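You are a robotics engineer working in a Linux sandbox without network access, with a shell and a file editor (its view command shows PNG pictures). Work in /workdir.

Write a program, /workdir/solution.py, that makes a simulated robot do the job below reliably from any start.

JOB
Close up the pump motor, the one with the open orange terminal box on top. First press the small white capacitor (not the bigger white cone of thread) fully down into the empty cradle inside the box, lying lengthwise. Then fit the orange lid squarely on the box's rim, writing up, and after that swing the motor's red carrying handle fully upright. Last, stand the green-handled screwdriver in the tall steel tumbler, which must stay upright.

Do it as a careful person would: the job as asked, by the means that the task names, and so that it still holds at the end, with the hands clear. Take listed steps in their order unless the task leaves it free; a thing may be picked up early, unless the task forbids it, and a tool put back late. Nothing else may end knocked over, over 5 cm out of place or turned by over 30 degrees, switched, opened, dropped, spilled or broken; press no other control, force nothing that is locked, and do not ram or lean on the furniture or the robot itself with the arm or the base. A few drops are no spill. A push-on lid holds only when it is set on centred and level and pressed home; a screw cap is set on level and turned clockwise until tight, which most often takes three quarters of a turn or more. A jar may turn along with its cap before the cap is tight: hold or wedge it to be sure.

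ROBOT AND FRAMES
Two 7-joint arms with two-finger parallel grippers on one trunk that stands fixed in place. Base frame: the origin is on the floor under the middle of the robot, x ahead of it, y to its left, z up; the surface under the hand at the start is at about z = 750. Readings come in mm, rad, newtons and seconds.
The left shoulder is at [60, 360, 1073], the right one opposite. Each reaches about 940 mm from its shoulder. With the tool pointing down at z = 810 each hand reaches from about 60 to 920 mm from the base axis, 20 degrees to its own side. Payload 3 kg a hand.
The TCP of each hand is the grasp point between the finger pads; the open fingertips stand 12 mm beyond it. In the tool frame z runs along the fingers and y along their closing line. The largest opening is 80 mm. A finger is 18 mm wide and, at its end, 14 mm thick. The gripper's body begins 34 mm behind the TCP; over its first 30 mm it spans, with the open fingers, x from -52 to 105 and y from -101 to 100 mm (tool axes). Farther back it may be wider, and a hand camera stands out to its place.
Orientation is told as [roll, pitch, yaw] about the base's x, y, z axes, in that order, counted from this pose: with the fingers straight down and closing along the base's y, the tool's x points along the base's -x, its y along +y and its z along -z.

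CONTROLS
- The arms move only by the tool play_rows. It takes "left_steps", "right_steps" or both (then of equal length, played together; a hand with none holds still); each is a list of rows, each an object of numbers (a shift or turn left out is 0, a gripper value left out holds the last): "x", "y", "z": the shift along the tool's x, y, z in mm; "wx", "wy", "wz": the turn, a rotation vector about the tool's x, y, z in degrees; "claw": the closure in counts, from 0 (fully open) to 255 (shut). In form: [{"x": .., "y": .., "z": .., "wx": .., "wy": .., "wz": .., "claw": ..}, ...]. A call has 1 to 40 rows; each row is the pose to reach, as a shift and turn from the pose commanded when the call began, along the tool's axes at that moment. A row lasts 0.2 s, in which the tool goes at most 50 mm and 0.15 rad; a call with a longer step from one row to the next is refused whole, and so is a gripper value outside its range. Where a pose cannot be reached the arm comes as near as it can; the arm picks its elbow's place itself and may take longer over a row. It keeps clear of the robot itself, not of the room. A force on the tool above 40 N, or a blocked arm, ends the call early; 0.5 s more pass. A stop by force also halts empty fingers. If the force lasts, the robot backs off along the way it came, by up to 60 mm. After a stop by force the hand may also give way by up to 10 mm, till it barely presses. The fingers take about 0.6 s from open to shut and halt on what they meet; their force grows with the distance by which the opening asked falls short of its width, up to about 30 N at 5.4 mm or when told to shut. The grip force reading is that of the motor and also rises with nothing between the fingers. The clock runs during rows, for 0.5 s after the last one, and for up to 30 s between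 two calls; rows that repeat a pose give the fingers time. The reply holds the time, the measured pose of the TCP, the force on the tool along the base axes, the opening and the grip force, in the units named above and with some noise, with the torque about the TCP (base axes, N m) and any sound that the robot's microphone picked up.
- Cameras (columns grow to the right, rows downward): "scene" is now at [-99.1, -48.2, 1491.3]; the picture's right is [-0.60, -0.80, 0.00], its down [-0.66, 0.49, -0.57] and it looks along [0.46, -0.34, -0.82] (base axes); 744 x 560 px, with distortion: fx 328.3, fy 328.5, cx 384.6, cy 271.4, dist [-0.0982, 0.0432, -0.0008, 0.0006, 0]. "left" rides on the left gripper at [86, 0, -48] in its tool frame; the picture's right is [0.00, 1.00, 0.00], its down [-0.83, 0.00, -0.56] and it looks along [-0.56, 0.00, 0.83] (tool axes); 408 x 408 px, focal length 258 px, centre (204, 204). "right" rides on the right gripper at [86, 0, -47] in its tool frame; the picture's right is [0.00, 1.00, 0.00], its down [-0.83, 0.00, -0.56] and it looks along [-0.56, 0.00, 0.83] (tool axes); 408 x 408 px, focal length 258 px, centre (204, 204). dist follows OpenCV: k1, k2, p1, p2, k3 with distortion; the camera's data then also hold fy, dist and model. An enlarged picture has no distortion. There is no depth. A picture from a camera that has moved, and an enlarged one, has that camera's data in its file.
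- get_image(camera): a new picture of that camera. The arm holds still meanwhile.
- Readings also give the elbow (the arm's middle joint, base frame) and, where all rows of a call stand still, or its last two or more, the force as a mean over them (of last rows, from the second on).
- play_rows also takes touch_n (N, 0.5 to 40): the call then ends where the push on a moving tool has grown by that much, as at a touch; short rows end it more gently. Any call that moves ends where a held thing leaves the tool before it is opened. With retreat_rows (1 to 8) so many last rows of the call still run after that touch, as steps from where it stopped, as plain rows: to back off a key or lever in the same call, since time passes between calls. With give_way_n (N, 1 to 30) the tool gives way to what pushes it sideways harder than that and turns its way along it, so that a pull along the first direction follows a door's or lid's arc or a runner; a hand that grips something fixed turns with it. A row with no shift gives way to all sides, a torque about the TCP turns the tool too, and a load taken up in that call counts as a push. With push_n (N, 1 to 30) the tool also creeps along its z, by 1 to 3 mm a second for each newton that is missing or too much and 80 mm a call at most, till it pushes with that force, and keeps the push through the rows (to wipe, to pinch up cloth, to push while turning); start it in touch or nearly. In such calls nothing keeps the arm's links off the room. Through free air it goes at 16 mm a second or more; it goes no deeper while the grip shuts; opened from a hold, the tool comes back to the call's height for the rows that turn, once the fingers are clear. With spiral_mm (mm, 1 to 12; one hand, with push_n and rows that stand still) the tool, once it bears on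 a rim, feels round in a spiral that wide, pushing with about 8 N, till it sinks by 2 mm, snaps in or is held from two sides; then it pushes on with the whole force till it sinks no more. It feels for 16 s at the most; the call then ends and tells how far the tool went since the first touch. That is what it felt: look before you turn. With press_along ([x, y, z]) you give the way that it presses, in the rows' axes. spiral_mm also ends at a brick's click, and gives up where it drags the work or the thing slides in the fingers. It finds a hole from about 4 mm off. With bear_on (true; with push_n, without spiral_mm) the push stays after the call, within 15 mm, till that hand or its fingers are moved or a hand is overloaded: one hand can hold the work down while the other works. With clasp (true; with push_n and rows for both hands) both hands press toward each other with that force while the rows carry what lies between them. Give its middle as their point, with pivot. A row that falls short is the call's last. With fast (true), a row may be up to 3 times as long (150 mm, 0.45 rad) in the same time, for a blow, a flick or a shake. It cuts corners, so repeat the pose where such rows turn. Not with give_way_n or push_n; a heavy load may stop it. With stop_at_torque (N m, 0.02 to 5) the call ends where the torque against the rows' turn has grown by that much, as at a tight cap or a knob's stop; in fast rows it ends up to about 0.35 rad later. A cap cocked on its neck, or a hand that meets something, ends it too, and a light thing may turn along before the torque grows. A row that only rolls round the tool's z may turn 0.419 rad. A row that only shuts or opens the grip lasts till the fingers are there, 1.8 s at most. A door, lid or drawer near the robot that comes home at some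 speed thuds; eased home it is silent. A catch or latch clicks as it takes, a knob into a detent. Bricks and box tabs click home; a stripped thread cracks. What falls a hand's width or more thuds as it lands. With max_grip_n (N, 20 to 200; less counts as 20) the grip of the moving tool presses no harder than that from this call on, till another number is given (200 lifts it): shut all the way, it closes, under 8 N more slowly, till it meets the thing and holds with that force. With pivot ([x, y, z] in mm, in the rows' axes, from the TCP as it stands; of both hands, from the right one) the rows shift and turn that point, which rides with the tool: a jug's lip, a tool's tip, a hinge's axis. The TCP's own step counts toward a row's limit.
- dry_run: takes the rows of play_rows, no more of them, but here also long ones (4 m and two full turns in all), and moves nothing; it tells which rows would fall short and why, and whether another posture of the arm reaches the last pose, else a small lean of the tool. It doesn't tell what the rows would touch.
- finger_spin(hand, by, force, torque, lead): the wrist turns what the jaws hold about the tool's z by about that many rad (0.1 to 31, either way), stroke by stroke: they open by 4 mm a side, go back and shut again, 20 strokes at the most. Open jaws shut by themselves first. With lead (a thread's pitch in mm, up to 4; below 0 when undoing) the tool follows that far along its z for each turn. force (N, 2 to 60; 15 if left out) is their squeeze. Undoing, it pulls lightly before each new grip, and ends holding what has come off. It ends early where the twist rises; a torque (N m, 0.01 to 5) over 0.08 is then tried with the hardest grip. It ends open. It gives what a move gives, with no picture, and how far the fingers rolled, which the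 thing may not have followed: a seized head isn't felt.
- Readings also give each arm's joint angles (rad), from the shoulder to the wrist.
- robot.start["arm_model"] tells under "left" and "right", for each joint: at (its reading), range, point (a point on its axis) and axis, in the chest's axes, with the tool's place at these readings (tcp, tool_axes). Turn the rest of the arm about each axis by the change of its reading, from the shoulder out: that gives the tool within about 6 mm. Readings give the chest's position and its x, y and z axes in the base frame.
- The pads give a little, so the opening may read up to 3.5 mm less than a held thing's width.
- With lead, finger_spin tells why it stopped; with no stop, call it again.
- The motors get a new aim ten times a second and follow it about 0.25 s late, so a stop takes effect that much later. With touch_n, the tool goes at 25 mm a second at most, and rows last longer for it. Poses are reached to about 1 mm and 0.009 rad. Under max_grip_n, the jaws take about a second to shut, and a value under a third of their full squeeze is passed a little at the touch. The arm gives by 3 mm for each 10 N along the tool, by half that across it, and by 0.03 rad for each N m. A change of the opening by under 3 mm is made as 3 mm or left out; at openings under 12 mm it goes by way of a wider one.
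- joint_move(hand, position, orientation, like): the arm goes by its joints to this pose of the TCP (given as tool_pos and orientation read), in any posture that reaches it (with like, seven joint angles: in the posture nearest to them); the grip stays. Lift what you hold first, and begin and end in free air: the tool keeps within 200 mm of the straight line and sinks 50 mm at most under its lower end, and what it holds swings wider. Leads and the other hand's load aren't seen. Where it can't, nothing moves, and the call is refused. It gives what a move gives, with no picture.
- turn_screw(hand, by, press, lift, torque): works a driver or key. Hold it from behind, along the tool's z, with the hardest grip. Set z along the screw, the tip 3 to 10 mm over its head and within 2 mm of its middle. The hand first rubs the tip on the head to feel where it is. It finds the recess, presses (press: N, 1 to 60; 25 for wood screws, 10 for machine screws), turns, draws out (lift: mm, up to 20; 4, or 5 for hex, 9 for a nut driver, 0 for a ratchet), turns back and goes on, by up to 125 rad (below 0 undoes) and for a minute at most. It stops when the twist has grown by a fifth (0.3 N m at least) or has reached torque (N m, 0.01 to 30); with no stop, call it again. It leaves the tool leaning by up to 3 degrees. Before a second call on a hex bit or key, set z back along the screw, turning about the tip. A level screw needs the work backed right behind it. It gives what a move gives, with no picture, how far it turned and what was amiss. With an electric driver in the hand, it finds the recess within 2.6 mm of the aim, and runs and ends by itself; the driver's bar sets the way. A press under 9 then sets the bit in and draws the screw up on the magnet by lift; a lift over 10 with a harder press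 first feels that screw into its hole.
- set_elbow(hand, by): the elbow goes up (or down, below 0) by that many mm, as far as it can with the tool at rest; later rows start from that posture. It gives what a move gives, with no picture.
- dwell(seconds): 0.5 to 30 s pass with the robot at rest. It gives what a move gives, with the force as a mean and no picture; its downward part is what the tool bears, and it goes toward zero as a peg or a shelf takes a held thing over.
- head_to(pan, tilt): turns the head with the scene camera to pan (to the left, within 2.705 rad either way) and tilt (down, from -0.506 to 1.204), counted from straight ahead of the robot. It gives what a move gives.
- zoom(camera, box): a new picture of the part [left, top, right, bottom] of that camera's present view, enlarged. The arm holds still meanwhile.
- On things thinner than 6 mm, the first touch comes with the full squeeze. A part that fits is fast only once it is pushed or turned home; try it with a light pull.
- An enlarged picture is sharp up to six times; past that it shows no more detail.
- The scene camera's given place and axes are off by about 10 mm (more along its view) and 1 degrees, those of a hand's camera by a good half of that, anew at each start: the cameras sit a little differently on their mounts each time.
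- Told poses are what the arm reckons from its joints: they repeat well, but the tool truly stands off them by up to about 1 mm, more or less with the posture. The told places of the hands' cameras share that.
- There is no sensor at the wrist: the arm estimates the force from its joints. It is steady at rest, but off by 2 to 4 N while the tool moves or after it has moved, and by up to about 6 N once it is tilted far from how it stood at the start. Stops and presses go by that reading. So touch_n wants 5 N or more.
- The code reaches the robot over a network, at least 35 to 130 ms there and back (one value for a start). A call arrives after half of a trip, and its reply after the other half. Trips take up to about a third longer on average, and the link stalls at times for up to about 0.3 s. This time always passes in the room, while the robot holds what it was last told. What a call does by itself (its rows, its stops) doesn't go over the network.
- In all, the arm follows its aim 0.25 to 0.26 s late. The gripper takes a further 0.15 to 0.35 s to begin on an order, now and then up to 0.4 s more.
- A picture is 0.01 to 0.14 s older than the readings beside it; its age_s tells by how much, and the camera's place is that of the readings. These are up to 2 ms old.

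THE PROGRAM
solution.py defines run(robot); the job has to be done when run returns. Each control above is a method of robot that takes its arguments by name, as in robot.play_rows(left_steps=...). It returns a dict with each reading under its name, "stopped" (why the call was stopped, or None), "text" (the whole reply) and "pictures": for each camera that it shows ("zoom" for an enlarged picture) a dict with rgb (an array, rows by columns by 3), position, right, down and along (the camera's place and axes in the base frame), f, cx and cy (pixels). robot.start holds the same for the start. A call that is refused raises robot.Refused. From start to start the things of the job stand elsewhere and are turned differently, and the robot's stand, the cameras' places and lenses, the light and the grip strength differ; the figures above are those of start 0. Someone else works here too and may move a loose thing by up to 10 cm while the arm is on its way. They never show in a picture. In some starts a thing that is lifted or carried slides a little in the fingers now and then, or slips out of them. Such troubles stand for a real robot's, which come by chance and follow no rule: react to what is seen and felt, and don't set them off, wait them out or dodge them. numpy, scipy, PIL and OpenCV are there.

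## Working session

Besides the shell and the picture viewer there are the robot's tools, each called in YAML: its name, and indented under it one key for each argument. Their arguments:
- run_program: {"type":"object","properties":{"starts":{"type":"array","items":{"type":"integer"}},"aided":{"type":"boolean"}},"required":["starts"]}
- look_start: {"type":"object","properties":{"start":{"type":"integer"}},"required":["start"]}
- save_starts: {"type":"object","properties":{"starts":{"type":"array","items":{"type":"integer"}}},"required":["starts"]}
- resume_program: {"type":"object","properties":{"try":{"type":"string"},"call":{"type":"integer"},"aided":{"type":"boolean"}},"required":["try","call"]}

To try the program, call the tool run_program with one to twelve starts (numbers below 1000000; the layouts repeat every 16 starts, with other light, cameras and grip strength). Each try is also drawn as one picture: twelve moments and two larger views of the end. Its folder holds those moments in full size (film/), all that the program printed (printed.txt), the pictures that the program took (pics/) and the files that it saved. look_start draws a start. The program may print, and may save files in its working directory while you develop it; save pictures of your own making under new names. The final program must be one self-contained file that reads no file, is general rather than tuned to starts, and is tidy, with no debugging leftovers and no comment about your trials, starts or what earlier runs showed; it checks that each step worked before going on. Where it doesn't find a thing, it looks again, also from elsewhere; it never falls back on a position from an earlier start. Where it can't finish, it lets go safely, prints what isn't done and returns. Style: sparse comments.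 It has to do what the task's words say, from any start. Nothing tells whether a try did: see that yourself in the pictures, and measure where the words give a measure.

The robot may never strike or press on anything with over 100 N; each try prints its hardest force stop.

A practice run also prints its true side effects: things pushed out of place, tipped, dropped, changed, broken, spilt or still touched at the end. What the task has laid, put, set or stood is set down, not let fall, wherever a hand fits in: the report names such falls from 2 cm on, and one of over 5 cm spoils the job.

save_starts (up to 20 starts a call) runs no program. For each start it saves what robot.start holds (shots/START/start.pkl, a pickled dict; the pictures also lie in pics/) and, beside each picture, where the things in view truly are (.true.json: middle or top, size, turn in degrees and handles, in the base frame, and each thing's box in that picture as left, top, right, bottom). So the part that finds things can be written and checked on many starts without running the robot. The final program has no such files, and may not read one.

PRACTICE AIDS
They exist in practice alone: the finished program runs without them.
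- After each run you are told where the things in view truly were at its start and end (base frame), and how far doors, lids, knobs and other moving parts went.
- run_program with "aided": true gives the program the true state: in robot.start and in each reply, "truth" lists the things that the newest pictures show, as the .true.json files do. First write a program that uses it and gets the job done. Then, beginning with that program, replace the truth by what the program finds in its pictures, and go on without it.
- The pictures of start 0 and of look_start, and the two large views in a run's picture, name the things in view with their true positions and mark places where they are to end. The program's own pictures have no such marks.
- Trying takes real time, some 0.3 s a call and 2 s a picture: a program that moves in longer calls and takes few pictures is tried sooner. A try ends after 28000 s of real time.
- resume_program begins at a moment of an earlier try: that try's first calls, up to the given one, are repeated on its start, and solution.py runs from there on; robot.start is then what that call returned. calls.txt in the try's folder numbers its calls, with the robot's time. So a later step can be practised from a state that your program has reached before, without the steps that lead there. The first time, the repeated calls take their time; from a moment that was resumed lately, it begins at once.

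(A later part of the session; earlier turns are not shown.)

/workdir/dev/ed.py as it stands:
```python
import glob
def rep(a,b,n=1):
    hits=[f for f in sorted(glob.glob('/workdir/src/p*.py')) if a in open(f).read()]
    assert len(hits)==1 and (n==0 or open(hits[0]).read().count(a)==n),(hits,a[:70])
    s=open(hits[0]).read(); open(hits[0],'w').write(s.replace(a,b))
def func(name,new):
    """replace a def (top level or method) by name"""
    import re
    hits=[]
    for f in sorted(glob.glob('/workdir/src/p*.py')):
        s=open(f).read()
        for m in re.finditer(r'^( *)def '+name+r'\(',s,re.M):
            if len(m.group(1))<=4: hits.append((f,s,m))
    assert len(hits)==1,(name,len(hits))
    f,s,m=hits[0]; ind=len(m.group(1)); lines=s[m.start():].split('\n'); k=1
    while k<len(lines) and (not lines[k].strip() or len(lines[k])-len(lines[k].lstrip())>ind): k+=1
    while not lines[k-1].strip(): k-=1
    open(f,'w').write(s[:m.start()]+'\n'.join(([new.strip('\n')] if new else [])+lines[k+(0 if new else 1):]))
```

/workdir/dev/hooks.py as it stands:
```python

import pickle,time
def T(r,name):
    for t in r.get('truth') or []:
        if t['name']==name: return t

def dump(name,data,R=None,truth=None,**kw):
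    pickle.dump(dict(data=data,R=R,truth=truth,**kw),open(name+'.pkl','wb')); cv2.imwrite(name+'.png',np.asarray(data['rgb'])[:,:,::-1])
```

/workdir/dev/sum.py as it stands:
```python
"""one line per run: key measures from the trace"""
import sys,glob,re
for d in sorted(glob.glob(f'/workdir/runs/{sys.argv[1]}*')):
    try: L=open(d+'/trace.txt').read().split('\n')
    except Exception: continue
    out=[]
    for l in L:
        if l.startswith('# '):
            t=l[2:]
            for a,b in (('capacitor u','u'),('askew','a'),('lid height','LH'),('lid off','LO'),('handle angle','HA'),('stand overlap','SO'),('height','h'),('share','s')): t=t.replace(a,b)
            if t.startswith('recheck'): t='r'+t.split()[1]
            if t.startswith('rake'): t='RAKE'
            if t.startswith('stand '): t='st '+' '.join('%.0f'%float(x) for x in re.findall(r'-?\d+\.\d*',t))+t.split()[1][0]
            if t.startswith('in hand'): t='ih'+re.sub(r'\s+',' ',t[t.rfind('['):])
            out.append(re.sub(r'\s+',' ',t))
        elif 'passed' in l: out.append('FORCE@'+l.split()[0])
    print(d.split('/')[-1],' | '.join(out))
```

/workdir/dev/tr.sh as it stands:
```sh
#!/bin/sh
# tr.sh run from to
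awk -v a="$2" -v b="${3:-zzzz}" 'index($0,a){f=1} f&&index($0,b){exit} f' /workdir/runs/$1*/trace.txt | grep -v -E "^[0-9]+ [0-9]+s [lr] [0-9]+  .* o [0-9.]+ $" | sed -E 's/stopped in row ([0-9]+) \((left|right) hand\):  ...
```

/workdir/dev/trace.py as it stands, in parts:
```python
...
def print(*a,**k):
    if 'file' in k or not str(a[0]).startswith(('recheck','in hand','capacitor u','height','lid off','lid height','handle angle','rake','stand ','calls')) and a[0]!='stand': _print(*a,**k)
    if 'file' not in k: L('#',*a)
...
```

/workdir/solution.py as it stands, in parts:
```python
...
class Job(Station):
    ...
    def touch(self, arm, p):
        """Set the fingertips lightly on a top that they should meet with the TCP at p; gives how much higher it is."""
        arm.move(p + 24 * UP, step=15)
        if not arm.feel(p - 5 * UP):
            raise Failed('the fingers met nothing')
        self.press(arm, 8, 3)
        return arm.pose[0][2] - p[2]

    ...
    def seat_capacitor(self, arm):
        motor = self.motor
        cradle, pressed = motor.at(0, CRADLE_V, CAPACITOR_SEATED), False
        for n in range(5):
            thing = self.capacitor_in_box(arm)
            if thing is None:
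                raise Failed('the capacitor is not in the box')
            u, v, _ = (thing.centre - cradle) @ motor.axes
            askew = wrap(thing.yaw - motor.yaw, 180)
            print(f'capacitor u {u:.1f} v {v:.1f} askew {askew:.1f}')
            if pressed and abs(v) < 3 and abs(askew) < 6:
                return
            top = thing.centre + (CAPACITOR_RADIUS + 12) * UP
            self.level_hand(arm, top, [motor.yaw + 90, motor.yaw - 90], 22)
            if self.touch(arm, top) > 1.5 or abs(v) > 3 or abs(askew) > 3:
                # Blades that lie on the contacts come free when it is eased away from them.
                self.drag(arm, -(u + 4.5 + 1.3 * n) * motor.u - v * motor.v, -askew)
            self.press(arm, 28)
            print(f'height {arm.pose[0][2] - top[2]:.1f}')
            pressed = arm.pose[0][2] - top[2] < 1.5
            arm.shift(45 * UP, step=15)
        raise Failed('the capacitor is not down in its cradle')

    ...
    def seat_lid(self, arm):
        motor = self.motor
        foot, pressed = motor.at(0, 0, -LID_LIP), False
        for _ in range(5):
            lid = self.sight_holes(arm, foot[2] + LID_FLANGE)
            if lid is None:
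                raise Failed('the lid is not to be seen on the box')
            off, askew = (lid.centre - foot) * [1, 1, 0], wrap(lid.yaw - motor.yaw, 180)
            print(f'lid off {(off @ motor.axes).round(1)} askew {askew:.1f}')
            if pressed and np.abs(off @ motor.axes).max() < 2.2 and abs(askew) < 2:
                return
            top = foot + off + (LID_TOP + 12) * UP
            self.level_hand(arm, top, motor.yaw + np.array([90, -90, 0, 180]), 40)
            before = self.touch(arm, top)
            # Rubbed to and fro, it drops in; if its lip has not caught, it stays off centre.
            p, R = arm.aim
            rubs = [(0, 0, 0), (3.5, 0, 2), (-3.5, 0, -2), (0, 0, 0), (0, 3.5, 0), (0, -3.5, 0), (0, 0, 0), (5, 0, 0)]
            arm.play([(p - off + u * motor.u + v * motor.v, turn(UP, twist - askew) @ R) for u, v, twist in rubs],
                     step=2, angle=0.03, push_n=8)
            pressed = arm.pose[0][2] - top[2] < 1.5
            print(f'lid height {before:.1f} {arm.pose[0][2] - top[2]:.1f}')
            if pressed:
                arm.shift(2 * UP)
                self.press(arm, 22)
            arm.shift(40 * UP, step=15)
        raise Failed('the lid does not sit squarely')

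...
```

```bash
cd /workdir/dev; python - <<'E'
import glob,re
for f in glob.glob('/workdir/src/p*.py'):
    s=open(f).read(); out=[]
    for l in s.split('\n'):
        if re.match(r"\s*print\(f?'(recheck|in hand|capacitor u|height|lid off|lid height|handle angle|rake|stand)",l) and '# dbg' not in l: l+='  # dbg'
        out.append(l)
    open(f,'w').write('\n'.join(out))
E
cat > e.py <<'E'
from ed import *
rep("before = self.touch(arm, top)","self.touch(arm, top)")
rep("{before:.1f} ","")
E
python e.py; cat > mk.sh <<'E'
#!/bin/sh
cd /workdir; if [ "$1" = final ]; then cat src/p*.py | grep -v '# dbg$' > solution.py; else cat src/p*.py dev/hooks.py dev/trace.py $@ > solution.py; fi; python -m py_compile solution.py && wc -l solution.py
E
cd ..; dev/mk.sh final; grep -n "print(" solution.py; awk 'length>120{print FILENAME": "FNR": "length}' solution.py; python -m pyflakes solution.py 2>&1 | head; python - <<'E'
import re,collections
s=open('/workdir/solution.py').read()
c=collections.Counter(re.findall(r'[A-Za-z_]\w*',s))
print([w for w in set(re.findall(r'def (\w+)',s)+re.findall(r'\b[A-Z][A-Z_]{2,}\b',s)) if c[w]==1])
E
dev/mk.sh
```

```text
1831 solution.py
1427:                print(f'{step.__name__}: {trouble}')
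1431:                print(f'withdrawing: {trouble}')
1829:            print('Not done:', ', '.join(name for name, _, _ in steps[n:] if name))
solution.py: 414: 123
solution.py: 653: 122
solution.py: 1360: 125
python3.13: No module named pyflakes
['DRIVER_BUTT', 'INTER_LINEAR', 'MORPH_BLACKHAT', 'MORPH_TOPHAT', 'run', 'CAPACITOR_HALF', 'STEREO_SGBM_MODE_HH']
1919 solution.py
```

run_program:
  starts: [200,201,202,203,204,205,206,207,208,209,210,213]
  aided: false

```text
start 200: the program ran to its end; ended at 422 s after 236 calls; force stops 0; side effects: none; picture: runs/037_start200/film.png
truly, at the start (base frame, mm): new capacitor middle [700.0, 68.0, 766.0], turned -90.0 degrees; capacitor cradle top [515.0, -82.0, 869.0], turned -79.0 degrees; terminal box lid middle [502.0, 69.0, 763.0], turned -176.0 degrees; terminal box rim top [529.0, -79.0, 902.0], turned -79.0 degrees; carrying handle middle [586.0, -68.0, 862.0], turned to -110.0 degrees (shut -110.0, open 0.0); green screwdriver middle [850.0, -139.0, 760.0], turned -90.0 degrees; steel tumbler middle [486.0, -416.0, 807.0], turned -84.0 degrees; lid screw middle [524.0, -262.0, 753.0], turned -68.0 degrees; thick cotton string middle [499.0, -292.0, 752.0]; lid screw middle [500.0, -255.0, 753.0], turned 2.0 degrees; white thread middle [466.0, -303.0, 751.0]; pump motor middle [533.0, -98.0, 826.0], turned -79.0 degrees; thin wire offcut middle [575.0, -371.0, 755.0]; thin wire offcut middle [584.0, -370.0, 757.0]; long tie bolt middle [564.0, -368.0, 753.0], turned -126.0 degrees; white thread cone middle [678.0, -297.0, 777.0], turned -69.0 degrees
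truly, at the end (base frame, mm): capacitor cradle top [515.0, -82.0, 869.0], turned -79.0 degrees; terminal box lid middle [528.0, -80.0, 912.0], turned 101.0 degrees; terminal box rim top [529.0, -79.0, 902.0], turned -79.0 degrees; carrying handle middle [530.0, -79.0, 945.0], turned to -1.2 degrees (shut -110.0, open 0.0); green screwdriver middle [498.0, -417.0, 833.0], turned 144.0 degrees; steel tumbler middle [486.0, -416.0, 807.0], turned -84.0 degrees; yellow screwdriver middle [588.0, -660.0, 762.0], turned 3.0 degrees; 14 mm wrench socket middle [549.0, -593.0, 764.0], turned 129.0 degrees
truly, parts that move: carrying handle turns from -110 (shut) to 0 (open) degrees: -110 at the start, -110 to 0 on the way, -1.2 at the end; motor fan turns from 0 (shut) to 360 (open) degrees: 0 at the start, 0 to 0 on the way, -0 at the end; pliers handle turns from 0 (shut) to 30 (open) degrees: -0 at the start, -0 to -0 on the way, -0 at the end; cooler motor shaft turns from 0 (shut) to 360 (open) degrees: -0 at the start, -0 to -0 on the way, -0 at the end
fit_lid: the lid is not where it was seen
ready_driver: something is in the way of the hand

start 201: the program ran to its end; ended at 327 s after 184 calls; force stops 0; side effects: none; picture: runs/037_start201/film.png
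truly, at the start (base frame, mm): new capacitor middle [700.0, 268.0, 766.0], turned -90.0 degrees; capacitor cradle top [515.0, 118.0, 869.0], turned -79.0 degrees; terminal box lid middle [512.0, 309.0, 763.0], turned -83.0 degrees; terminal box rim top [529.0, 121.0, 902.0], turned -79.0 degrees; carrying handle middle [586.0, 132.0, 862.0], turned to -110.0 degrees (shut -110.0, open 0.0); green screwdriver middle [850.0, 61.0, 760.0], turned -90.0 degrees; steel tumbler middle [511.0, -185.0, 807.0], turned -90.0 degrees; motor fan middle [516.0, 190.0, 812.0], turned to 0.0 degrees (shut 0.0, open 360.0); pump motor middle [533.0, 103.0, 826.0], turned -79.0 degrees; 13 mm steel nut middle [480.0, 395.0, 753.0], turned -90.0 degrees; casing bolt middle [496.0, 411.0, 753.0], turned 124.0 degrees; rusty casing bolt middle [514.0, 423.0, 753.0], turned 90.0 degrees; casing bolt middle [546.0, 452.0, 753.0], turned -34.0 degrees; lid screw middle [524.0, -62.0, 753.0], turned -68.0 degrees; lid screw middle [500.0, -55.0, 753.0], turned 2.0 degrees; shaft seal middle [656.0, 333.0, 753.0], turned -90.0 degrees
truly, at the end (base frame, mm): capacitor cradle top [515.0, 118.0, 869.0], turned -79.0 degrees; terminal box lid middle [529.0, 120.0, 912.0], turned -79.0 degrees; terminal box rim top [529.0, 121.0, 902.0], turned -79.0 degrees; carrying handle middle [530.0, 121.0, 945.0], turned to -1.2 degrees (shut -110.0, open 0.0); green screwdriver middle [514.0, -176.0, 833.0], turned -112.0 degrees; steel tumbler middle [511.0, -185.0, 807.0], turned -90.0 degrees; brass impeller middle [485.0, 502.0, 757.0], turned -90.0 degrees; ceiling fan cover middle [561.0, 672.0, 771.0], turned -90.0 degrees
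truly, parts that move: carrying handle turns from -110 (shut) to 0 (open) degrees: -110 at the start, -110 to 0 on the way, -1.2 at the end; motor fan turns from 0 (shut) to 360 (open) degrees: 0 at the start, 0 to 0 on the way, -0 at the end; pliers handle turns from 0 (shut) to 30 (open) degrees: -0 at the start, -0 to -0 on the way, -0 at the end
fit_lid: the lid is not where it was seen

start 202: the program ran to its end; ended at 740 s after 409 calls; force stops 1, the hardest at 57 N; side effects: none; picture: runs/037_start202/film.png
truly, at the start (base frame, mm): new capacitor middle [650.0, 18.0, 766.0], turned -90.0 degrees; capacitor cradle top [465.0, -132.0, 869.0], turned -79.0 degrees; terminal box lid middle [485.0, 49.0, 763.0], turned -92.0 degrees; terminal box rim top [479.0, -129.0, 902.0], turned -79.0 degrees; carrying handle middle [536.0, -118.0, 862.0], turned to -110.0 degrees (shut -110.0, open 0.0); green screwdriver middle [800.0, -189.0, 760.0], turned -90.0 degrees; steel tumbler middle [461.0, -436.0, 807.0], turned -90.0 degrees; motor fan middle [466.0, -60.0, 812.0], turned to 0.0 degrees (shut 0.0, open 360.0); pump motor middle [483.0, -148.0, 826.0], turned -79.0 degrees; 13 mm steel nut middle [430.0, 145.0, 753.0], turned -90.0 degrees; white thread cone middle [628.0, -347.0, 777.0], turned -69.0 degrees; casing bolt middle [446.0, 161.0, 753.0], turned 124.0 degrees; black motor cable middle [545.0, -94.0, 809.0]; rusty casing bolt middle [464.0, 173.0, 753.0], turned 90.0 degrees; teal wire middle [600.0, -338.0, 761.0]; teal wire middle [597.0, -304.0, 760.0]
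truly, at the end (base frame, mm): capacitor cradle top [466.0, -136.0, 869.0], turned -79.0 degrees; terminal box lid middle [480.0, -134.0, 912.0], turned -79.0 degrees; terminal box rim top [480.0, -133.0, 902.0], turned -79.0 degrees; carrying handle middle [537.0, -122.0, 862.0], turned to -110.0 degrees (shut -110.0, open 0.0); green screwdriver middle [800.0, -189.0, 760.0], turned -90.0 degrees; steel tumbler middle [461.0, -436.0, 807.0], turned -90.0 degrees; 14 mm wrench socket middle [499.0, -643.0, 764.0], turned 129.0 degrees; yellow screwdriver middle [538.0, -710.0, 762.0], turned 3.0 degrees; steel gear middle [513.0, -603.0, 760.0], turned -90.0 degrees; round tin middle [525.0, -622.0, 766.0], turned -90.0 degrees; 17 mm wrench socket middle [543.0, -646.0, 766.0], turned 37.0 degrees; 12 mm wrench socket middle [559.0, -610.0, 769.0], turned -90.0 degrees
truly, parts that move: carrying handle turns from -110 (shut) to 0 (open) degrees: -110 at the start, -110 to -110 on the way, -110 at the end; motor fan turns from 0 (shut) to 360 (open) degrees: 0 at the start, 0 to 0 on the way, -0 at the end; pliers handle turns from 0 (shut) to 30 (open) degrees: -0 at the start, -0 to -0 on the way, -0 at the end
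fit_lid: the lid does not sit squarely
fit_lid: the lid does not sit squarely
fit_lid: the lid does not sit squarely
fit_lid: the lid does not sit squarely
fit_lid: the lid does not sit squarely
fit_lid: the lid does not sit squarely
Not done: the lid, the handle, the screwdriver

start 203: the program ran to its end; ended at 509 s after 261 calls; force stops 0; side effects: none; picture: runs/037_start203/film.png
truly, at the start (base frame, mm): new capacitor middle [750.0, 18.0, 766.0], turned -90.0 degrees; capacitor cradle top [565.0, -132.0, 869.0], turned -79.0 degrees; terminal box lid middle [545.0, 28.0, 763.0], turned 14.0 degrees; terminal box rim top [579.0, -129.0, 902.0], turned -79.0 degrees; carrying handle middle [636.0, -118.0, 862.0], turned to -110.0 degrees (shut -110.0, open 0.0); green screwdriver middle [900.0, -189.0, 760.0], turned -90.0 degrees; steel tumbler middle [535.0, -405.0, 807.0], turned 9.0 degrees; motor fan middle [566.0, -60.0, 812.0], turned to 0.0 degrees (shut 0.0, open 360.0); white thread middle [516.0, -353.0, 751.0]; 13 mm steel nut middle [530.0, 145.0, 753.0], turned -90.0 degrees; casing bolt middle [546.0, 161.0, 753.0], turned 124.0 degrees; black motor cable middle [645.0, -94.0, 809.0]; rusty casing bolt middle [564.0, 173.0, 753.0], turned 90.0 degrees; thick cotton string middle [549.0, -342.0, 752.0]; pump motor middle [583.0, -148.0, 826.0], turned -79.0 degrees; casing bolt middle [596.0, 202.0, 753.0], turned -34.0 degrees
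truly, at the end (base frame, mm): capacitor cradle top [565.0, -132.0, 869.0], turned -79.0 degrees; terminal box lid middle [579.0, -129.0, 912.0], turned 101.0 degrees; terminal box rim top [579.0, -129.0, 902.0], turned -79.0 degrees; carrying handle middle [579.0, -129.0, 945.0], turned to -0.1 degrees (shut -110.0, open 0.0); green screwdriver middle [537.0, -416.0, 833.0], turned 132.0 degrees; steel tumbler middle [535.0, -405.0, 807.0], turned 10.0 degrees
truly, parts that move: carrying handle turns from -110 (shut) to 0 (open) degrees: -110 at the start, -110 to 0 on the way, -0.1 at the end; motor fan turns from 0 (shut) to 360 (open) degrees: 0 at the start, 0 to 0 on the way, -0 at the end; pliers handle turns from 0 (shut) to 30 (open) degrees: -0 at the start, -0 to -0 on the way, -0 at the end; cooler motor shaft turns from 0 (shut) to 360 (open) degrees: -0 at the start, -0 to -0 on the way, -0 at the end
ready_driver: something is in the way of the hand
ready_driver: something is in the way of the hand

start 204: the program ran to its end; ended at 331 s after 202 calls; force stops 0; side effects: none; picture: runs/037_start204/film.png
truly, at the start (base frame, mm): new capacitor middle [650.0, 18.0, 766.0], turned -90.0 degrees; capacitor cradle top [465.0, -132.0, 869.0], turned -79.0 degrees; terminal box lid middle [500.0, 65.0, 763.0], turned -90.0 degrees; terminal box rim top [479.0, -129.0, 902.0], turned -79.0 degrees; carrying handle middle [536.0, -118.0, 862.0], turned to -110.0 degrees (shut -110.0, open 0.0); green screwdriver middle [800.0, -189.0, 760.0], turned -90.0 degrees; steel tumbler middle [431.0, -395.0, 807.0], turned 176.0 degrees; stepped coil former middle [663.0, 299.0, 817.0], turned -90.0 degrees; white thread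 cone middle [628.0, -347.0, 777.0], turned -69.0 degrees; teal wire middle [600.0, -337.0, 761.0]; thin wire offcut middle [534.0, -420.0, 757.0]; thin wire offcut middle [525.0, -421.0, 755.0]; teal wire middle [597.0, -304.0, 760.0]; rusty 12 mm nut middle [556.0, -409.0, 753.0], turned -21.0 degrees; long tie bolt middle [514.0, -418.0, 753.0], turned -126.0 degrees; red pliers middle [572.0, -287.0, 756.0], turned -151.0 degrees
truly, at the end (base frame, mm): capacitor cradle top [465.0, -132.0, 869.0], turned -79.0 degrees; terminal box lid middle [479.0, -130.0, 912.0], turned -79.0 degrees; terminal box rim top [479.0, -129.0, 902.0], turned -79.0 degrees; carrying handle middle [479.0, -129.0, 945.0], turned to -0.0 degrees (shut -110.0, open 0.0); green screwdriver middle [427.0, -403.0, 833.0], turned 64.0 degrees; steel tumbler middle [431.0, -395.0, 807.0], turned 176.0 degrees; 14 mm wrench socket middle [499.0, -643.0, 764.0], turned 129.0 degrees; yellow screwdriver middle [538.0, -710.0, 762.0], turned 3.0 degrees; steel gear middle [513.0, -603.0, 760.0], turned -90.0 degrees; round tin middle [525.0, -622.0, 766.0], turned -90.0 degrees; 17 mm wrench socket middle [543.0, -646.0, 766.0], turned 37.0 degrees; 12 mm wrench socket middle [559.0, -610.0, 769.0], turned -90.0 degrees
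truly, parts that move: carrying handle turns from -110 (shut) to 0 (open) degrees: -110 at the start, -110 to 0 on the way, -0 at the end; motor fan turns from 0 (shut) to 360 (open) degrees: 0 at the start, 0 to 0 on the way, 0 at the end; pliers handle turns from 0 (shut) to 30 (open) degrees: -0 at the start, -0 to -0 on the way, -0 at the end; cooler motor shaft turns from 0 (shut) to 360 (open) degrees: -0 at the start, -0 to -0 on the way, 0 at the end
stand_driver: it slipped out of the fingers

start 205: the program ran to its end; ended at 347 s after 195 calls; force stops 0; side effects: none; picture: runs/037_start205/film.png
truly, at the start (base frame, mm): new capacitor middle [481.0, 64.0, 766.0], turned 1.0 degrees; capacitor cradle top [415.0, -182.0, 869.0], turned -79.0 degrees; terminal box lid middle [438.0, -16.0, 763.0], turned 170.0 degrees; terminal box rim top [429.0, -179.0, 902.0], turned -79.0 degrees; carrying handle middle [486.0, -168.0, 862.0], turned to -110.0 degrees (shut -110.0, open 0.0); green screwdriver middle [750.0, -239.0, 760.0], turned -90.0 degrees; steel tumbler middle [411.0, -485.0, 807.0], turned -90.0 degrees; motor fan middle [416.0, -110.0, 812.0], turned to 0.0 degrees (shut 0.0, open 360.0); pump motor middle [433.0, -197.0, 826.0], turned -79.0 degrees; 13 mm steel nut middle [380.0, 95.0, 753.0], turned -90.0 degrees; casing bolt middle [396.0, 111.0, 753.0], turned 124.0 degrees; rusty casing bolt middle [414.0, 123.0, 753.0], turned 90.0 degrees; lid screw middle [424.0, -362.0, 753.0], turned -68.0 degrees; lid screw middle [400.0, -355.0, 753.0], turned 2.0 degrees; thick cotton string middle [399.0, -392.0, 752.0]; pliers handle middle [502.0, -321.0, 756.0], turned to -0.0 degrees (shut 0.0, open 30.0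)
truly, at the end (base frame, mm): terminal box lid middle [428.0, -180.0, 912.0], turned 101.0 degrees; terminal box rim top [429.0, -179.0, 902.0], turned -79.0 degrees; carrying handle middle [430.0, -179.0, 945.0], turned to -1.3 degrees (shut -110.0, open 0.0); green screwdriver middle [416.0, -494.0, 833.0], turned 134.0 degrees; steel tumbler middle [411.0, -485.0, 807.0], turned -90.0 degrees; 14 mm wrench socket middle [449.0, -693.0, 764.0], turned 129.0 degrees; steel gear middle [463.0, -653.0, 760.0], turned -90.0 degrees; round tin middle [475.0, -672.0, 766.0], turned -90.0 degrees; yellow screwdriver middle [488.0, -760.0, 762.0], turned 3.0 degrees; 17 mm wrench socket middle [493.0, -696.0, 766.0], turned 37.0 degrees; 12 mm wrench socket middle [509.0, -660.0, 769.0], turned -90.0 degrees; combination spanner middle [478.0, -504.0, 754.0], turned -107.0 degrees; thin wire offcut middle [475.0, -471.0, 755.0]; rewound stator middle [615.0, -655.0, 801.0], turned -90.0 degrees; long tie bolt middle [464.0, -468.0, 753.0], turned -126.0 degrees; thin wire offcut middle [484.0, -470.0, 757.0]
truly, parts that move: carrying handle turns from -110 (shut) to 0 (open) degrees: -110 at the start, -110 to 0 on the way, -1.3 at the end; motor fan turns from 0 (shut) to 360 (open) degrees: 0 at the start, 0 to 0 on the way, -0 at the end; pliers handle turns from 0 (shut) to 30 (open) degrees: -0 at the start, -0 to -0 on the way, -0 at the end; cooler motor shaft turns from 0 (shut) to 360 (open) degrees: -0 at the start, -0 to -0 on the way, -0 at the end

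start 206: the program ran to its end; ended at 343 s after 190 calls; force stops 0; side effects: none; picture: runs/037_start206/film.png
truly, at the start (base frame, mm): new capacitor middle [700.0, 168.0, 766.0], turned -90.0 degrees; capacitor cradle top [515.0, 18.0, 869.0], turned -79.0 degrees; terminal box lid middle [547.0, 198.0, 763.0], turned 111.0 degrees; terminal box rim top [529.0, 21.0, 902.0], turned -79.0 degrees; carrying handle middle [586.0, 32.0, 862.0], turned to -110.0 degrees (shut -110.0, open 0.0); green screwdriver middle [850.0, -39.0, 760.0], turned -90.0 degrees; steel tumbler middle [511.0, -286.0, 807.0], turned -90.0 degrees; motor fan middle [516.0, 90.0, 812.0], turned to 0.0 degrees (shut 0.0, open 360.0); black motor cable middle [595.0, 56.0, 809.0]; pump motor middle [533.0, 2.0, 826.0], turned -79.0 degrees; 13 mm steel nut middle [480.0, 295.0, 753.0], turned -90.0 degrees; casing bolt middle [496.0, 311.0, 753.0], turned 124.0 degrees; rusty casing bolt middle [514.0, 323.0, 753.0], turned 90.0 degrees; white thread cone middle [678.0, -197.0, 777.0], turned -69.0 degrees; lid screw middle [628.0, 139.0, 753.0], turned 62.0 degrees; teal wire middle [650.0, -188.0, 761.0]
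truly, at the end (base frame, mm): capacitor cradle top [515.0, 18.0, 869.0], turned -79.0 degrees; terminal box lid middle [529.0, 20.0, 912.0], turned 101.0 degrees; terminal box rim top [529.0, 21.0, 902.0], turned -79.0 degrees; carrying handle middle [529.0, 21.0, 945.0], turned to -0.0 degrees (shut -110.0, open 0.0); green screwdriver middle [508.0, -297.0, 833.0], turned 36.0 degrees; steel tumbler middle [511.0, -285.0, 807.0], turned -90.0 degrees; yellow screwdriver middle [588.0, -560.0, 762.0], turned 3.0 degrees
truly, parts that move: carrying handle turns from -110 (shut) to 0 (open) degrees: -110 at the start, -110 to -0 on the way, -0 at the end; motor fan turns from 0 (shut) to 360 (open) degrees: 0 at the start, 0 to 0 on the way, -0 at the end; pliers handle turns from 0 (shut) to 30 (open) degrees: -0 at the start, -0 to -0 on the way, -0 at the end; cooler motor shaft turns from 0 (shut) to 360 (open) degrees: -0 at the start, -0 to -0 on the way, -0 at the end

start 207: the program ran to its end; ended at 288 s after 164 calls; force stops 0; side effects: none; picture: runs/037_start207/film.png
truly, at the start (base frame, mm): new capacitor middle [650.0, 18.0, 766.0], turned -90.0 degrees; capacitor cradle top [465.0, -132.0, 869.0], turned -79.0 degrees; terminal box lid middle [467.0, 34.0, 763.0], turned 94.0 degrees; terminal box rim top [479.0, -129.0, 902.0], turned -79.0 degrees; carrying handle middle [536.0, -118.0, 862.0], turned to -110.0 degrees (shut -110.0, open 0.0); green screwdriver middle [800.0, -189.0, 760.0], turned -90.0 degrees; steel tumbler middle [461.0, -435.0, 807.0], turned -90.0 degrees; stepped coil former middle [663.0, 299.0, 817.0], turned -90.0 degrees; shaft seal middle [606.0, 83.0, 753.0], turned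 -90.0 degrees; ring spanner middle [673.0, 141.0, 754.0], turned 65.0 degrees; black motor cable middle [545.0, -94.0, 809.0]; motor fan middle [466.0, -60.0, 812.0], turned to 0.0 degrees (shut 0.0, open 360.0); lid screw middle [589.0, -4.0, 753.0], turned -118.0 degrees; lid screw middle [578.0, -11.0, 753.0], turned 62.0 degrees; insulating paper scrap middle [634.0, 238.0, 751.0], its own corners [[583.0, 257.0, 750.0], [589.0, 207.0, 750.0], [686.0, 220.0, 750.0], [680.0, 269.0, 750.0]], 100% lying open; small blue screwdriver middle [743.0, 55.0, 754.0], turned 79.0 degrees
truly, at the end (base frame, mm): capacitor cradle top [465.0, -132.0, 869.0], turned -79.0 degrees; terminal box lid middle [479.0, -130.0, 912.0], turned 101.0 degrees; terminal box rim top [479.0, -129.0, 902.0], turned -79.0 degrees; carrying handle middle [480.0, -129.0, 945.0], turned to -0.9 degrees (shut -110.0, open 0.0); green screwdriver middle [465.0, -444.0, 833.0], turned 131.0 degrees; steel tumbler middle [461.0, -435.0, 807.0], turned -90.0 degrees; 14 mm wrench socket middle [499.0, -643.0, 764.0], turned 129.0 degrees; yellow screwdriver middle [538.0, -710.0, 762.0], turned 3.0 degrees; steel gear middle [513.0, -603.0, 760.0], turned -90.0 degrees; round tin middle [525.0, -622.0, 766.0], turned -90.0 degrees; 17 mm wrench socket middle [543.0, -646.0, 766.0], turned 37.0 degrees; 12 mm wrench socket middle [559.0, -610.0, 769.0], turned -90.0 degrees
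truly, parts that move: carrying handle turns from -110 (shut) to 0 (open) degrees: -110 at the start, -110 to -0.1 on the way, -0.9 at the end; motor fan turns from 0 (shut) to 360 (open) degrees: 0 at the start, 0 to 0 on the way, -0 at the end; pliers handle turns from 0 (shut) to 30 (open) degrees: -0 at the start, -0 to -0 on the way, -0 at the end; cooler motor shaft turns from 0 (shut) to 360 (open) degrees: -0 at the start, -0 to -0 on the way, -0 at the end

start 208: the program ran to its end; ended at 298 s after 171 calls; force stops 0; side effects: none; picture: runs/037_start208/film.png
truly, at the start (base frame, mm): new capacitor middle [585.0, -54.0, 766.0], turned -105.0 degrees; capacitor cradle top [415.0, -182.0, 869.0], turned -79.0 degrees; terminal box lid middle [385.0, -5.0, 763.0], turned -94.0 degrees; terminal box rim top [429.0, -179.0, 902.0], turned -79.0 degrees; carrying handle middle [486.0, -168.0, 862.0], turned to -110.0 degrees (shut -110.0, open 0.0); green screwdriver middle [750.0, -239.0, 760.0], turned -90.0 degrees; steel tumbler middle [383.0, -504.0, 807.0], turned 90.0 degrees; motor fan middle [416.0, -110.0, 812.0], turned to 0.0 degrees (shut 0.0, open 360.0); black motor cable middle [495.0, -144.0, 809.0]; shaft seal middle [556.0, 33.0, 753.0], turned -90.0 degrees; lid screw middle [528.0, -61.0, 753.0], turned 62.0 degrees; ring spanner middle [623.0, 91.0, 754.0], turned 65.0 degrees; pump motor middle [433.0, -197.0, 826.0], turned -79.0 degrees; stepped coil former middle [613.0, 249.0, 817.0], turned -90.0 degrees; rusty casing bolt middle [414.0, 123.0, 753.0], turned 90.0 degrees; casing bolt middle [446.0, 152.0, 753.0], turned -34.0 degrees
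truly, at the end (base frame, mm): terminal box lid middle [428.0, -180.0, 912.0], turned -79.0 degrees; terminal box rim top [429.0, -179.0, 902.0], turned -79.0 degrees; carrying handle middle [429.0, -179.0, 945.0], turned to -0.0 degrees (shut -110.0, open 0.0); green screwdriver middle [380.0, -514.0, 833.0], turned 107.0 degrees; steel tumbler middle [383.0, -504.0, 807.0], turned 90.0 degrees; 14 mm wrench socket middle [449.0, -693.0, 764.0], turned 129.0 degrees; steel gear middle [463.0, -653.0, 760.0], turned -90.0 degrees; round tin middle [475.0, -672.0, 766.0], turned -90.0 degrees; yellow screwdriver middle [488.0, -760.0, 762.0], turned 3.0 degrees; 17 mm wrench socket middle [493.0, -696.0, 766.0], turned 37.0 degrees; 12 mm wrench socket middle [509.0, -660.0, 769.0], turned -90.0 degrees; combination spanner middle [478.0, -504.0, 754.0], turned -107.0 degrees; thin wire offcut middle [475.0, -471.0, 755.0]; rewound stator middle [615.0, -655.0, 801.0], turned -90.0 degrees; long tie bolt middle [464.0, -468.0, 753.0], turned -126.0 degrees; thin wire offcut middle [484.0, -470.0, 757.0]
truly, parts that move: carrying handle turns from -110 (shut) to 0 (open) degrees: -110 at the start, -110 to -0 on the way, -0 at the end; motor fan turns from 0 (shut) to 360 (open) degrees: 0 at the start, 0 to 0 on the way, -0 at the end; pliers handle turns from 0 (shut) to 30 (open) degrees: -0 at the start, -0 to -0 on the way, -0 at the end; cooler motor shaft turns from 0 (shut) to 360 (open) degrees: -0 at the start, -0 to -0 on the way, -0 at the end

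start 209: the program ran to its end; ended at 310 s after 169 calls; force stops 0; side effects: none; picture: runs/037_start209/film.png
truly, at the start (base frame, mm): new capacitor middle [616.0, 421.0, 766.0], turned -144.0 degrees; capacitor cradle top [515.0, 118.0, 869.0], turned -79.0 degrees; terminal box lid middle [510.0, 307.0, 763.0], turned -33.0 degrees; terminal box rim top [529.0, 121.0, 902.0], turned -79.0 degrees; carrying handle middle [586.0, 132.0, 862.0], turned to -110.0 degrees (shut -110.0, open 0.0); green screwdriver middle [850.0, 61.0, 760.0], turned -90.0 degrees; steel tumbler middle [486.0, -243.0, 808.0], turned 105.0 degrees; rusty casing bolt middle [514.0, 423.0, 753.0], turned 90.0 degrees; casing bolt middle [496.0, 411.0, 753.0], turned 124.0 degrees; casing bolt middle [546.0, 452.0, 753.0], turned -34.0 degrees; 13 mm steel nut middle [480.0, 395.0, 753.0], turned -90.0 degrees; motor fan middle [516.0, 190.0, 812.0], turned to 0.0 degrees (shut 0.0, open 360.0); brass impeller middle [485.0, 502.0, 757.0], turned -90.0 degrees; cotton string middle [579.0, 504.0, 752.0]; cotton string middle [564.0, 519.0, 753.0]; shaft seal middle [656.0, 333.0, 753.0], turned -90.0 degrees
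truly, at the end (base frame, mm): capacitor cradle top [515.0, 118.0, 869.0], turned -79.0 degrees; terminal box lid middle [529.0, 120.0, 912.0], turned -79.0 degrees; terminal box rim top [529.0, 121.0, 902.0], turned -79.0 degrees; carrying handle middle [529.0, 121.0, 945.0], turned to -0.0 degrees (shut -110.0, open 0.0); green screwdriver middle [476.0, -239.0, 834.0], turned 18.0 degrees; steel tumbler middle [485.0, -243.0, 808.0], turned 105.0 degrees; brass impeller middle [485.0, 502.0, 757.0], turned -90.0 degrees; ceiling fan cover middle [561.0, 672.0, 771.0], turned -90.0 degrees
truly, parts that move: carrying handle turns from -110 (shut) to 0 (open) degrees: -110 at the start, -110 to 0 on the way, -0 at the end; motor fan turns from 0 (shut) to 360 (open) degrees: 0 at the start, 0 to 0 on the way, -0 at the end; pliers handle turns from 0 (shut) to 30 (open) degrees: -0 at the start, -0 to -0 on the way, -0 at the end

start 210: the program ran to its end; ended at 377 s after 209 calls; force stops 0; side effects: none; picture: runs/037_start210/film.png
truly, at the start (base frame, mm): new capacitor middle [700.0, 168.0, 766.0], turned -90.0 degrees; capacitor cradle top [515.0, 18.0, 869.0], turned -79.0 degrees; terminal box lid middle [496.0, 191.0, 763.0], turned -4.0 degrees; terminal box rim top [529.0, 21.0, 902.0], turned -79.0 degrees; carrying handle middle [586.0, 32.0, 862.0], turned to -110.0 degrees (shut -110.0, open 0.0); green screwdriver middle [850.0, -39.0, 760.0], turned -90.0 degrees; steel tumbler middle [511.0, -285.0, 807.0], turned -90.0 degrees; pump motor middle [533.0, 3.0, 826.0], turned -79.0 degrees; motor fan middle [516.0, 90.0, 812.0], turned to 0.0 degrees (shut 0.0, open 360.0); lid screw middle [500.0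, -155.0, 753.0], turned 2.0 degrees; pliers handle middle [602.0, -121.0, 756.0], turned to -0.0 degrees (shut 0.0, open 30.0); black motor cable middle [595.0, 56.0, 809.0]; thick cotton string middle [499.0, -192.0, 752.0]; red pliers middle [622.0, -137.0, 756.0], turned -151.0 degrees; white thread cone middle [678.0, -197.0, 777.0], turned -69.0 degrees; teal wire middle [647.0, -154.0, 760.0]
truly, at the end (base frame, mm): capacitor cradle top [515.0, 18.0, 869.0], turned -79.0 degrees; terminal box lid middle [529.0, 20.0, 912.0], turned -79.0 degrees; terminal box rim top [529.0, 21.0, 902.0], turned -79.0 degrees; carrying handle middle [531.0, 21.0, 945.0], turned to -1.6 degrees (shut -110.0, open 0.0); green screwdriver middle [503.0, -292.0, 833.0], turned 26.0 degrees; steel tumbler middle [511.0, -285.0, 807.0], turned -90.0 degrees; yellow screwdriver middle [588.0, -560.0, 762.0], turned 3.0 degrees
truly, parts that move: carrying handle turns from -110 (shut) to 0 (open) degrees: -110 at the start, -110 to 0 on the way, -1.6 at the end; motor fan turns from 0 (shut) to 360 (open) degrees: 0 at the start, 0 to 0 on the way, -0 at the end; pliers handle turns from 0 (shut) to 30 (open) degrees: -0 at the start, -0 to -0 on the way, -0 at the end

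start 213: the program ran to its end; ended at 272 s after 162 calls; force stops 0; side effects: none; picture: runs/037_start213/film.png
truly, at the start (base frame, mm): new capacitor middle [700.0, 268.0, 766.0], turned -90.0 degrees; capacitor cradle top [515.0, 118.0, 869.0], turned -79.0 degrees; terminal box lid middle [510.0, 295.0, 763.0], turned 141.0 degrees; terminal box rim top [529.0, 121.0, 902.0], turned -79.0 degrees; carrying handle middle [586.0, 132.0, 862.0], turned to -110.0 degrees (shut -110.0, open 0.0); green screwdriver middle [850.0, 61.0, 760.0], turned -90.0 degrees; steel tumbler middle [511.0, -186.0, 807.0], turned -90.0 degrees; motor fan middle [516.0, 190.0, 812.0], turned to 0.0 degrees (shut 0.0, open 360.0); thin wire offcut middle [584.0, -170.0, 757.0]; thin wire offcut middle [575.0, -171.0, 755.0]; 13 mm steel nut middle [480.0, 395.0, 753.0], turned -90.0 degrees; white thread cone middle [678.0, -97.0, 777.0], turned -69.0 degrees; long tie bolt middle [564.0, -168.0, 753.0], turned -126.0 degrees; rusty 12 mm nut middle [606.0, -159.0, 753.0], turned -21.0 degrees; pump motor middle [533.0, 102.0, 826.0], turned -79.0 degrees; combination spanner middle [578.0, -204.0, 754.0], turned -107.0 degrees
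truly, at the end (base frame, mm): capacitor cradle top [515.0, 118.0, 869.0], turned -79.0 degrees; terminal box lid middle [528.0, 120.0, 912.0], turned 101.0 degrees; terminal box rim top [529.0, 121.0, 902.0], turned -79.0 degrees; carrying handle middle [531.0, 121.0, 945.0], turned to -2.1 degrees (shut -110.0, open 0.0); green screwdriver middle [850.0, 61.0, 760.0], turned -90.0 degrees; steel tumbler middle [511.0, -186.0, 807.0], turned -90.0 degrees; brass impeller middle [485.0, 502.0, 757.0], turned -90.0 degrees; ceiling fan cover middle [561.0, 672.0, 771.0], turned -90.0 degrees
truly, parts that move: carrying handle turns from -110 (shut) to 0 (open) degrees: -110 at the start, -110 to 0 on the way, -2.1 at the end; motor fan turns from 0 (shut) to 360 (open) degrees: 0 at the start, 0 to 0 on the way, -0 at the end; pliers handle turns from 0 (shut) to 30 (open) degrees: -0 at the start, -0 to -0 on the way, -0 at the end
stand_driver: the screwdriver is out of reach
stand_driver: no camera can be brought there
stand_driver: no camera can be brought there
stand_driver: no camera can be brought there
stand_driver: no camera can be brought there
stand_driver: no camera can be brought there
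Not done: the screwdriver
```

```bash
cd /workdir; python dev/sum.py 037 | cut -c1-520; dev/tr.sh 037_start202 "> lay_lid" | head -48
```

```text
037_start200 r0.96 | ih[-1.5 -0. 10.4] s 0.54 | u -4.4 v -0.8 a 0.0 | h 4.8 | u -4.2 v -0.5 a -0.0 | h 4.8 | u -3.9 v 0.0 a -0.1 | h 0.1 | u -4.3 v 0.2 a -0.2 | r0.19 | fit_lid: the lid is not where it was seen | r0.75 | LO [-1.8 -1.4 0. ] a 0.5 | LH 0.3 | LO [ 0.6 -0.7 0. ] a -0.0 | r0.62 | RAKE | r0.87 | ready_driver: something is in the way of the hand | r0.88 | HA 111.0 | HA 1.0 | ih[ 0.5 0.8 -4.2] s 0.82 | st -5 5 23T | ih[0.3 0. 0.3] s 0.89 | st -0 0 -4T | SO 0.81 | calls 236 time 422
037_start201 r0.96 | ih[ 0.9 -0. 5.3] s 0.77 | u -4.2 v 0.5 a -0.3 | h -0.2 | u -3.8 v 0.4 a -0.5 | r0.31 | fit_lid: the lid is not where it was seen | r0.70 | LO [-0.3 0.5 0. ] a 0.2 | LH -0.1 | LO [0.8 0.4 0. ] a -0.0 | HA 110.0 | HA 2.0 | r0.92 | ih[1. 2.4 1.8] s 0.61 | st 1 -0 -0T | SO 0.93 | calls 184 time 327
037_start202 r0.98 | ih[ 3.1 0. -5.3] s 0.73 | u -1.7 v 1.2 a -1.3 | h 1.4 | u -1.1 v 1.5 a -1.5 | r0.68 | LO [-0.1 -0. 0. ] a -0.4 | FORCE@95 | LH 1.2 | LO [ 4.9 -0.8 0. ] a -0.3 | LH 1.3 | LO [ 4.8 -0. 0. ] a -0.2 | LH 1.4 | LO [ 4.7 -0.1 0. ] a -0.2 | LH 1.3 | LO [4.6 0.5 0. ] a -0.2 | LH 1.3 | fit_lid: the lid does not sit squarely | LO [ 5. -0.4 0. ] a -0.2 | LH 1.1 | LO [ 4.7 -0.3 0. ] a -0.2 | LH 1.4 | LO [4.9 0.1 0. ] a -0.4 | LH 1.3 | LO [4.8 0.4 0. ] a -0.3 | LH 1.3 | LO [4.8 0.6 0. ] a -0.5 | LH 1.2 | fi
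037_start203 r0.96 | ih[0.2 0. 8.1] s 0.65 | u -2.9 v 0.7 a 0.1 | h 0.8 | u -2.4 v 0.5 a -0.1 | r0.81 | r0.77 | LO [-0.1 0.7 0. ] a -0.5 | LH 0.7 | LO [ 0.8 -0.3 0. ] a 0.1 | r0.72 | RAKE | r0.75 | ready_driver: something is in the way of the hand | r0.96 | ready_driver: something is in the way of the hand | r0.73 | RAKE | r0.75 | HA 83.0 | HA 0.0 | ih[3.6 4.7 0.8] s 0.68 | st 1 -0 0T | SO 0.81 | calls 261 time 509
037_start204 r0.95 | ih[ 0.1 -0. -0.3] s 0.61 | u -4.6 v 0.0 a -0.2 | h 0.0 | u -4.8 v 0.2 a -0.1 | r0.70 | LO [-1.9 -0.5 0. ] a 0.6 | LH 0.8 | LO [ 0.7 -0.4 0. ] a -0.1 | HA 110.0 | HA 37.0 | HA 0.0 | r0.89 | stand_driver: it slipped out of the fingers | SO 0.00 | r0.91 | ih[-1.7 -0.1 -0.1] s 0.78 | st 0 -0 -4T | SO 0.86 | calls 202 time 330
037_start205 r0.99 | ih[-0. -0. 5.6] s 0.59 | u -2.3 v 0.9 a 0.0 | h 0.2 | u -2.0 v 1.0 a -0.0 | r0.64 | r0.76 | LO [-1.5 1. 0. ] a 0.5 | LH 0.3 | LO [ 0.7 -0.5 0. ] a -0.1 | HA 110.0 | HA 1.0 | r0.91 | ih[0.1 9.2 6.3] s 0.82 | ih[0.4 0.2 0.1] s 0.79 | st 0 1 2T | SO 0.86 | calls 195 time 346
037_start206 r0.97 | ih[-0.6 0. 1.7] s 0.75 | u -2.2 v -0.0 a -0.0 | h 0.0 | u -2.0 v -0.2 a -0.1 | r0.78 | LO [ 0.1 -0.8 0. ] a 0.5 | LH 0.1 | LO [ 0.8 -0.5 0. ] a -0.0 | r0.95 | RAKE | HA 110.0 | HA 0.0 | r0.82 | ih[-0.6 0.6 1.8] s 0.62 | st -0 -1 -1T | SO 0.84 | calls 190 time 343
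037_start207 r0.93 | ih[-0.2 0. -2.6] s 0.75 | u -3.8 v -0.2 a 0.3 | h 0.3 | u -3.5 v -0.1 a 0.2 | r0.71 | LO [0. 0.1 0. ] a -0.5 | LH 0.4 | LO [ 0.8 -0.4 0. ] a 0.0 | HA 112.0 | HA 0.0 | r0.89 | ih[1.4 7.6 2.1] s 0.82 | st 0 -0 -1T | SO 0.89 | calls 164 time 288
037_start208 r0.94 | ih[-0.4 0. -2.5] s 0.77 | u -4.5 v -0.2 a 0.1 | h -0.6 | u -4.6 v -0.3 a 0.1 | r0.72 | LO [-0.7 0.1 0. ] a 0.1 | LH -0.3 | LO [ 0.8 -0.8 0. ] a -0.0 | HA 110.0 | HA 0.0 | r0.94 | ih[-1.6 -0.6 3.4] s 0.76 | st 1 -0 -3T | SO 0.83 | calls 171 time 298
037_start209 r0.94 | ih[0.6 0. 4.1] s 0.56 | u -3.6 v 0.6 a -2.8 | h 0.2 | u -1.4 v 1.3 a -2.0 | r0.76 | LO [-0.3 1.5 0. ] a 1.0 | LH 0.0 | LO [ 0.7 -0.3 0. ] a -0.1 | HA 110.0 | HA 0.0 | r0.92 | ih[3.6 1.4 3.5] s 0.70 | st 1 1 -1T | SO 0.87 | calls 169 time 310
037_start210 r0.99 | ih[ 0.2 0. -4.2] s 0.77 | u -4.0 v -0.6 a -0.1 | h 0.5 | u -2.2 v -0.3 a 0.1 | r0.68 | r0.83 | LO [-0.6 0.5 0. ] a -0.1 | LH 1.1 | LO [ 0.9 -0. 0. ] a -0.2 | r0.78 | RAKE | HA 110.0 | HA 2.0 | r0.79 | ih[ 1.3 2.9 -1.4] s 0.77 | st 0 -0 -4T | SO 0.89 | calls 209 time 377
037_start213 r0.94 | ih[-0.3 -0. -1.3] s 0.97 | u -3.5 v 0.5 a -0.2 | h 0.4 | u -3.4 v 0.8 a -0.3 | r0.77 | LO [-0.2 0. 0. ] a -0.6 | LH -0.1 | LO [ 0.5 -0.6 0. ] a -0.1 | HA 110.0 | HA 2.0 | stand_driver: the screwdriver is out of reach | stand_driver: no camera can be brought there | stand_driver: no camera can be brought there | stand_driver: no camera can be brought there | stand_driver: no camera can be brought there | stand_driver: no camera can be brought there | Not done: the screwdriver | calls 162 time 27
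> lay_lid
> sight_box
< sight_box ([480,-129.8,902],-78.8) cpu 0.1
88 153s l 10 {'touch_n': 6} [470.6,-80.2,919.7] F [-1.6,-0.4,5.1] o 54.9 
> seat_lid
# lid off [-0.1 -0.   0. ] askew -0.4
95 165s l 10 {'touch_n': 6} [480.7,-130.5,939.6] F [0.3,1,2.8] o 40.0 STOP10 the force on the tool passed 
96 166s l 3 {'push_n': 8} [480.8,-130.6,939.4] F [-0.8,2.3,8.4] o 40.0 
97 171s l 20 {'push_n': 8} [482.2,-133.7,939.2] F [-0.5,6.4,8.9] o 39.8 
# lid height 1.2
99 174s l 7 {'push_n': 22} [481.8,-135.4,939.2] F [-4,8,21.7] o 40.0 
# lid off [ 4.9 -0.8  0. ] askew -0.3
105 183s l 10 {'touch_n': 6} [480.3,-135,939.5] F [1.5,-0.3,1.4] o 40.0 STOP10 
106 184s l 3 {'push_n': 8} [480.3,-135,939.3] F [0.3,1.4,6.9] o 39.8 
107 189s l 22 {'push_n': 8} [481.4,-132.8,939.3] F [-1.8,5.8,7.5] o 40.0 
# lid height 1.3
109 192s l 7 {'push_n': 22} [481.5,-133.8,939.4] F [-3.7,9.2,21.4] o 40.0 
# lid off [ 4.8 -0.   0. ] askew -0.2
115 202s l 10 {'touch_n': 6} [481,-134.1,939.5] F [-0.4,-0.6,1] o 40.0 STOP10 
116 203s l 3 {'push_n': 8} [481.1,-134.2,939.3] F [-2.5,1.9,7.7] o 39.8 
117 208s l 22 {'push_n': 8} [481.3,-133.6,939.4] F [-1.7,5.2,8.2] o 40.0 
# lid height 1.4
119 211s l 7 {'push_n': 22} [481.3,-134.2,939.4] F [-6.8,10.6,22.6] o 40.0 
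# lid off [ 4.7 -0.1  0. ] askew -0.2
125 220s l 10 {'touch_n': 6} [480.7,-134.6,939.4] F [-0.1,0.2,1] o 40.0 STOP10 
126 221s l 3 {'push_n': 8} [480.8,-134.7,939.3] F [-1.8,2.5,8.4] o 40.0 
127 226s l 22 {'push_n': 8} [481.2,-134.1,939.3] F [-2.3,6.6,7.6] o 40.0 
# lid height 1.3
129 229s l 7 {'push_n': 22} [481.1,-134.7,939.2] F [-5.2,8.5,21.5] o 40.0 
# lid off [4.6 0.5 0. ] askew -0.2
135 238s l 10 {'touch_n': 6} [482.1,-134.3,939.3] F [-1,-0.1,1.8] o 40.0 STOP10 
136 240s l 3 {'push_n': 8} [482.1,-134.4,939.2] F [-2,1.3,7.2] o 40.0 
137 245s l 22 {'push_n': 8} [481.9,-133.4,939.3] F [-2.7,5.1,7.3] o 40.0 
# lid height 1.3
139 248s l 7 {'push_n': 22} [481.3,-135.2,939.1] F [-6.2,7.6,22.7] o 40.0 
# fit_lid: the lid does not sit squarely
> withdraw
142 253s l 9 {'touch_n': 15} [481.2,-134.7,1013.9] F [-0.4,-0.4,-0.5] o 50.0 
> seat_lid
# lid off [ 5.  -0.4  0. ] askew -0.2
149 262s l 10 {'touch_n': 6} [480.3,-134.9,939.6] F [-1,0.4,1.4] o 40.0 STOP10 
150 263s l 3 {'push_n': 8} [480.4,-134.9,939.5] F [-2.8,3,8.6] o 40.0 
151 268s l 22 {'push_n': 8} [481,-133.2,939.1] F [-2.4,6.9,9.1] o 40.0 
# lid height 1.1
153 271s l 7 {'push_n': 22} [481.1,-134.6,939.2] F [-2.7,7.6,21.5] o 40.0 
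# lid off [ 4.7 -0.3  0. ] askew -0.2
159 281s l 10 {'touch_n': 6} [480.9,-134.2,939.3] F [0.5,-0.3,1.8] o 40.0 STOP10 
160 282s l 3 {'push_n': 8} [480.9,-134.2,939.2] F [-0.9,1.6,7.2] o 39.8 
```

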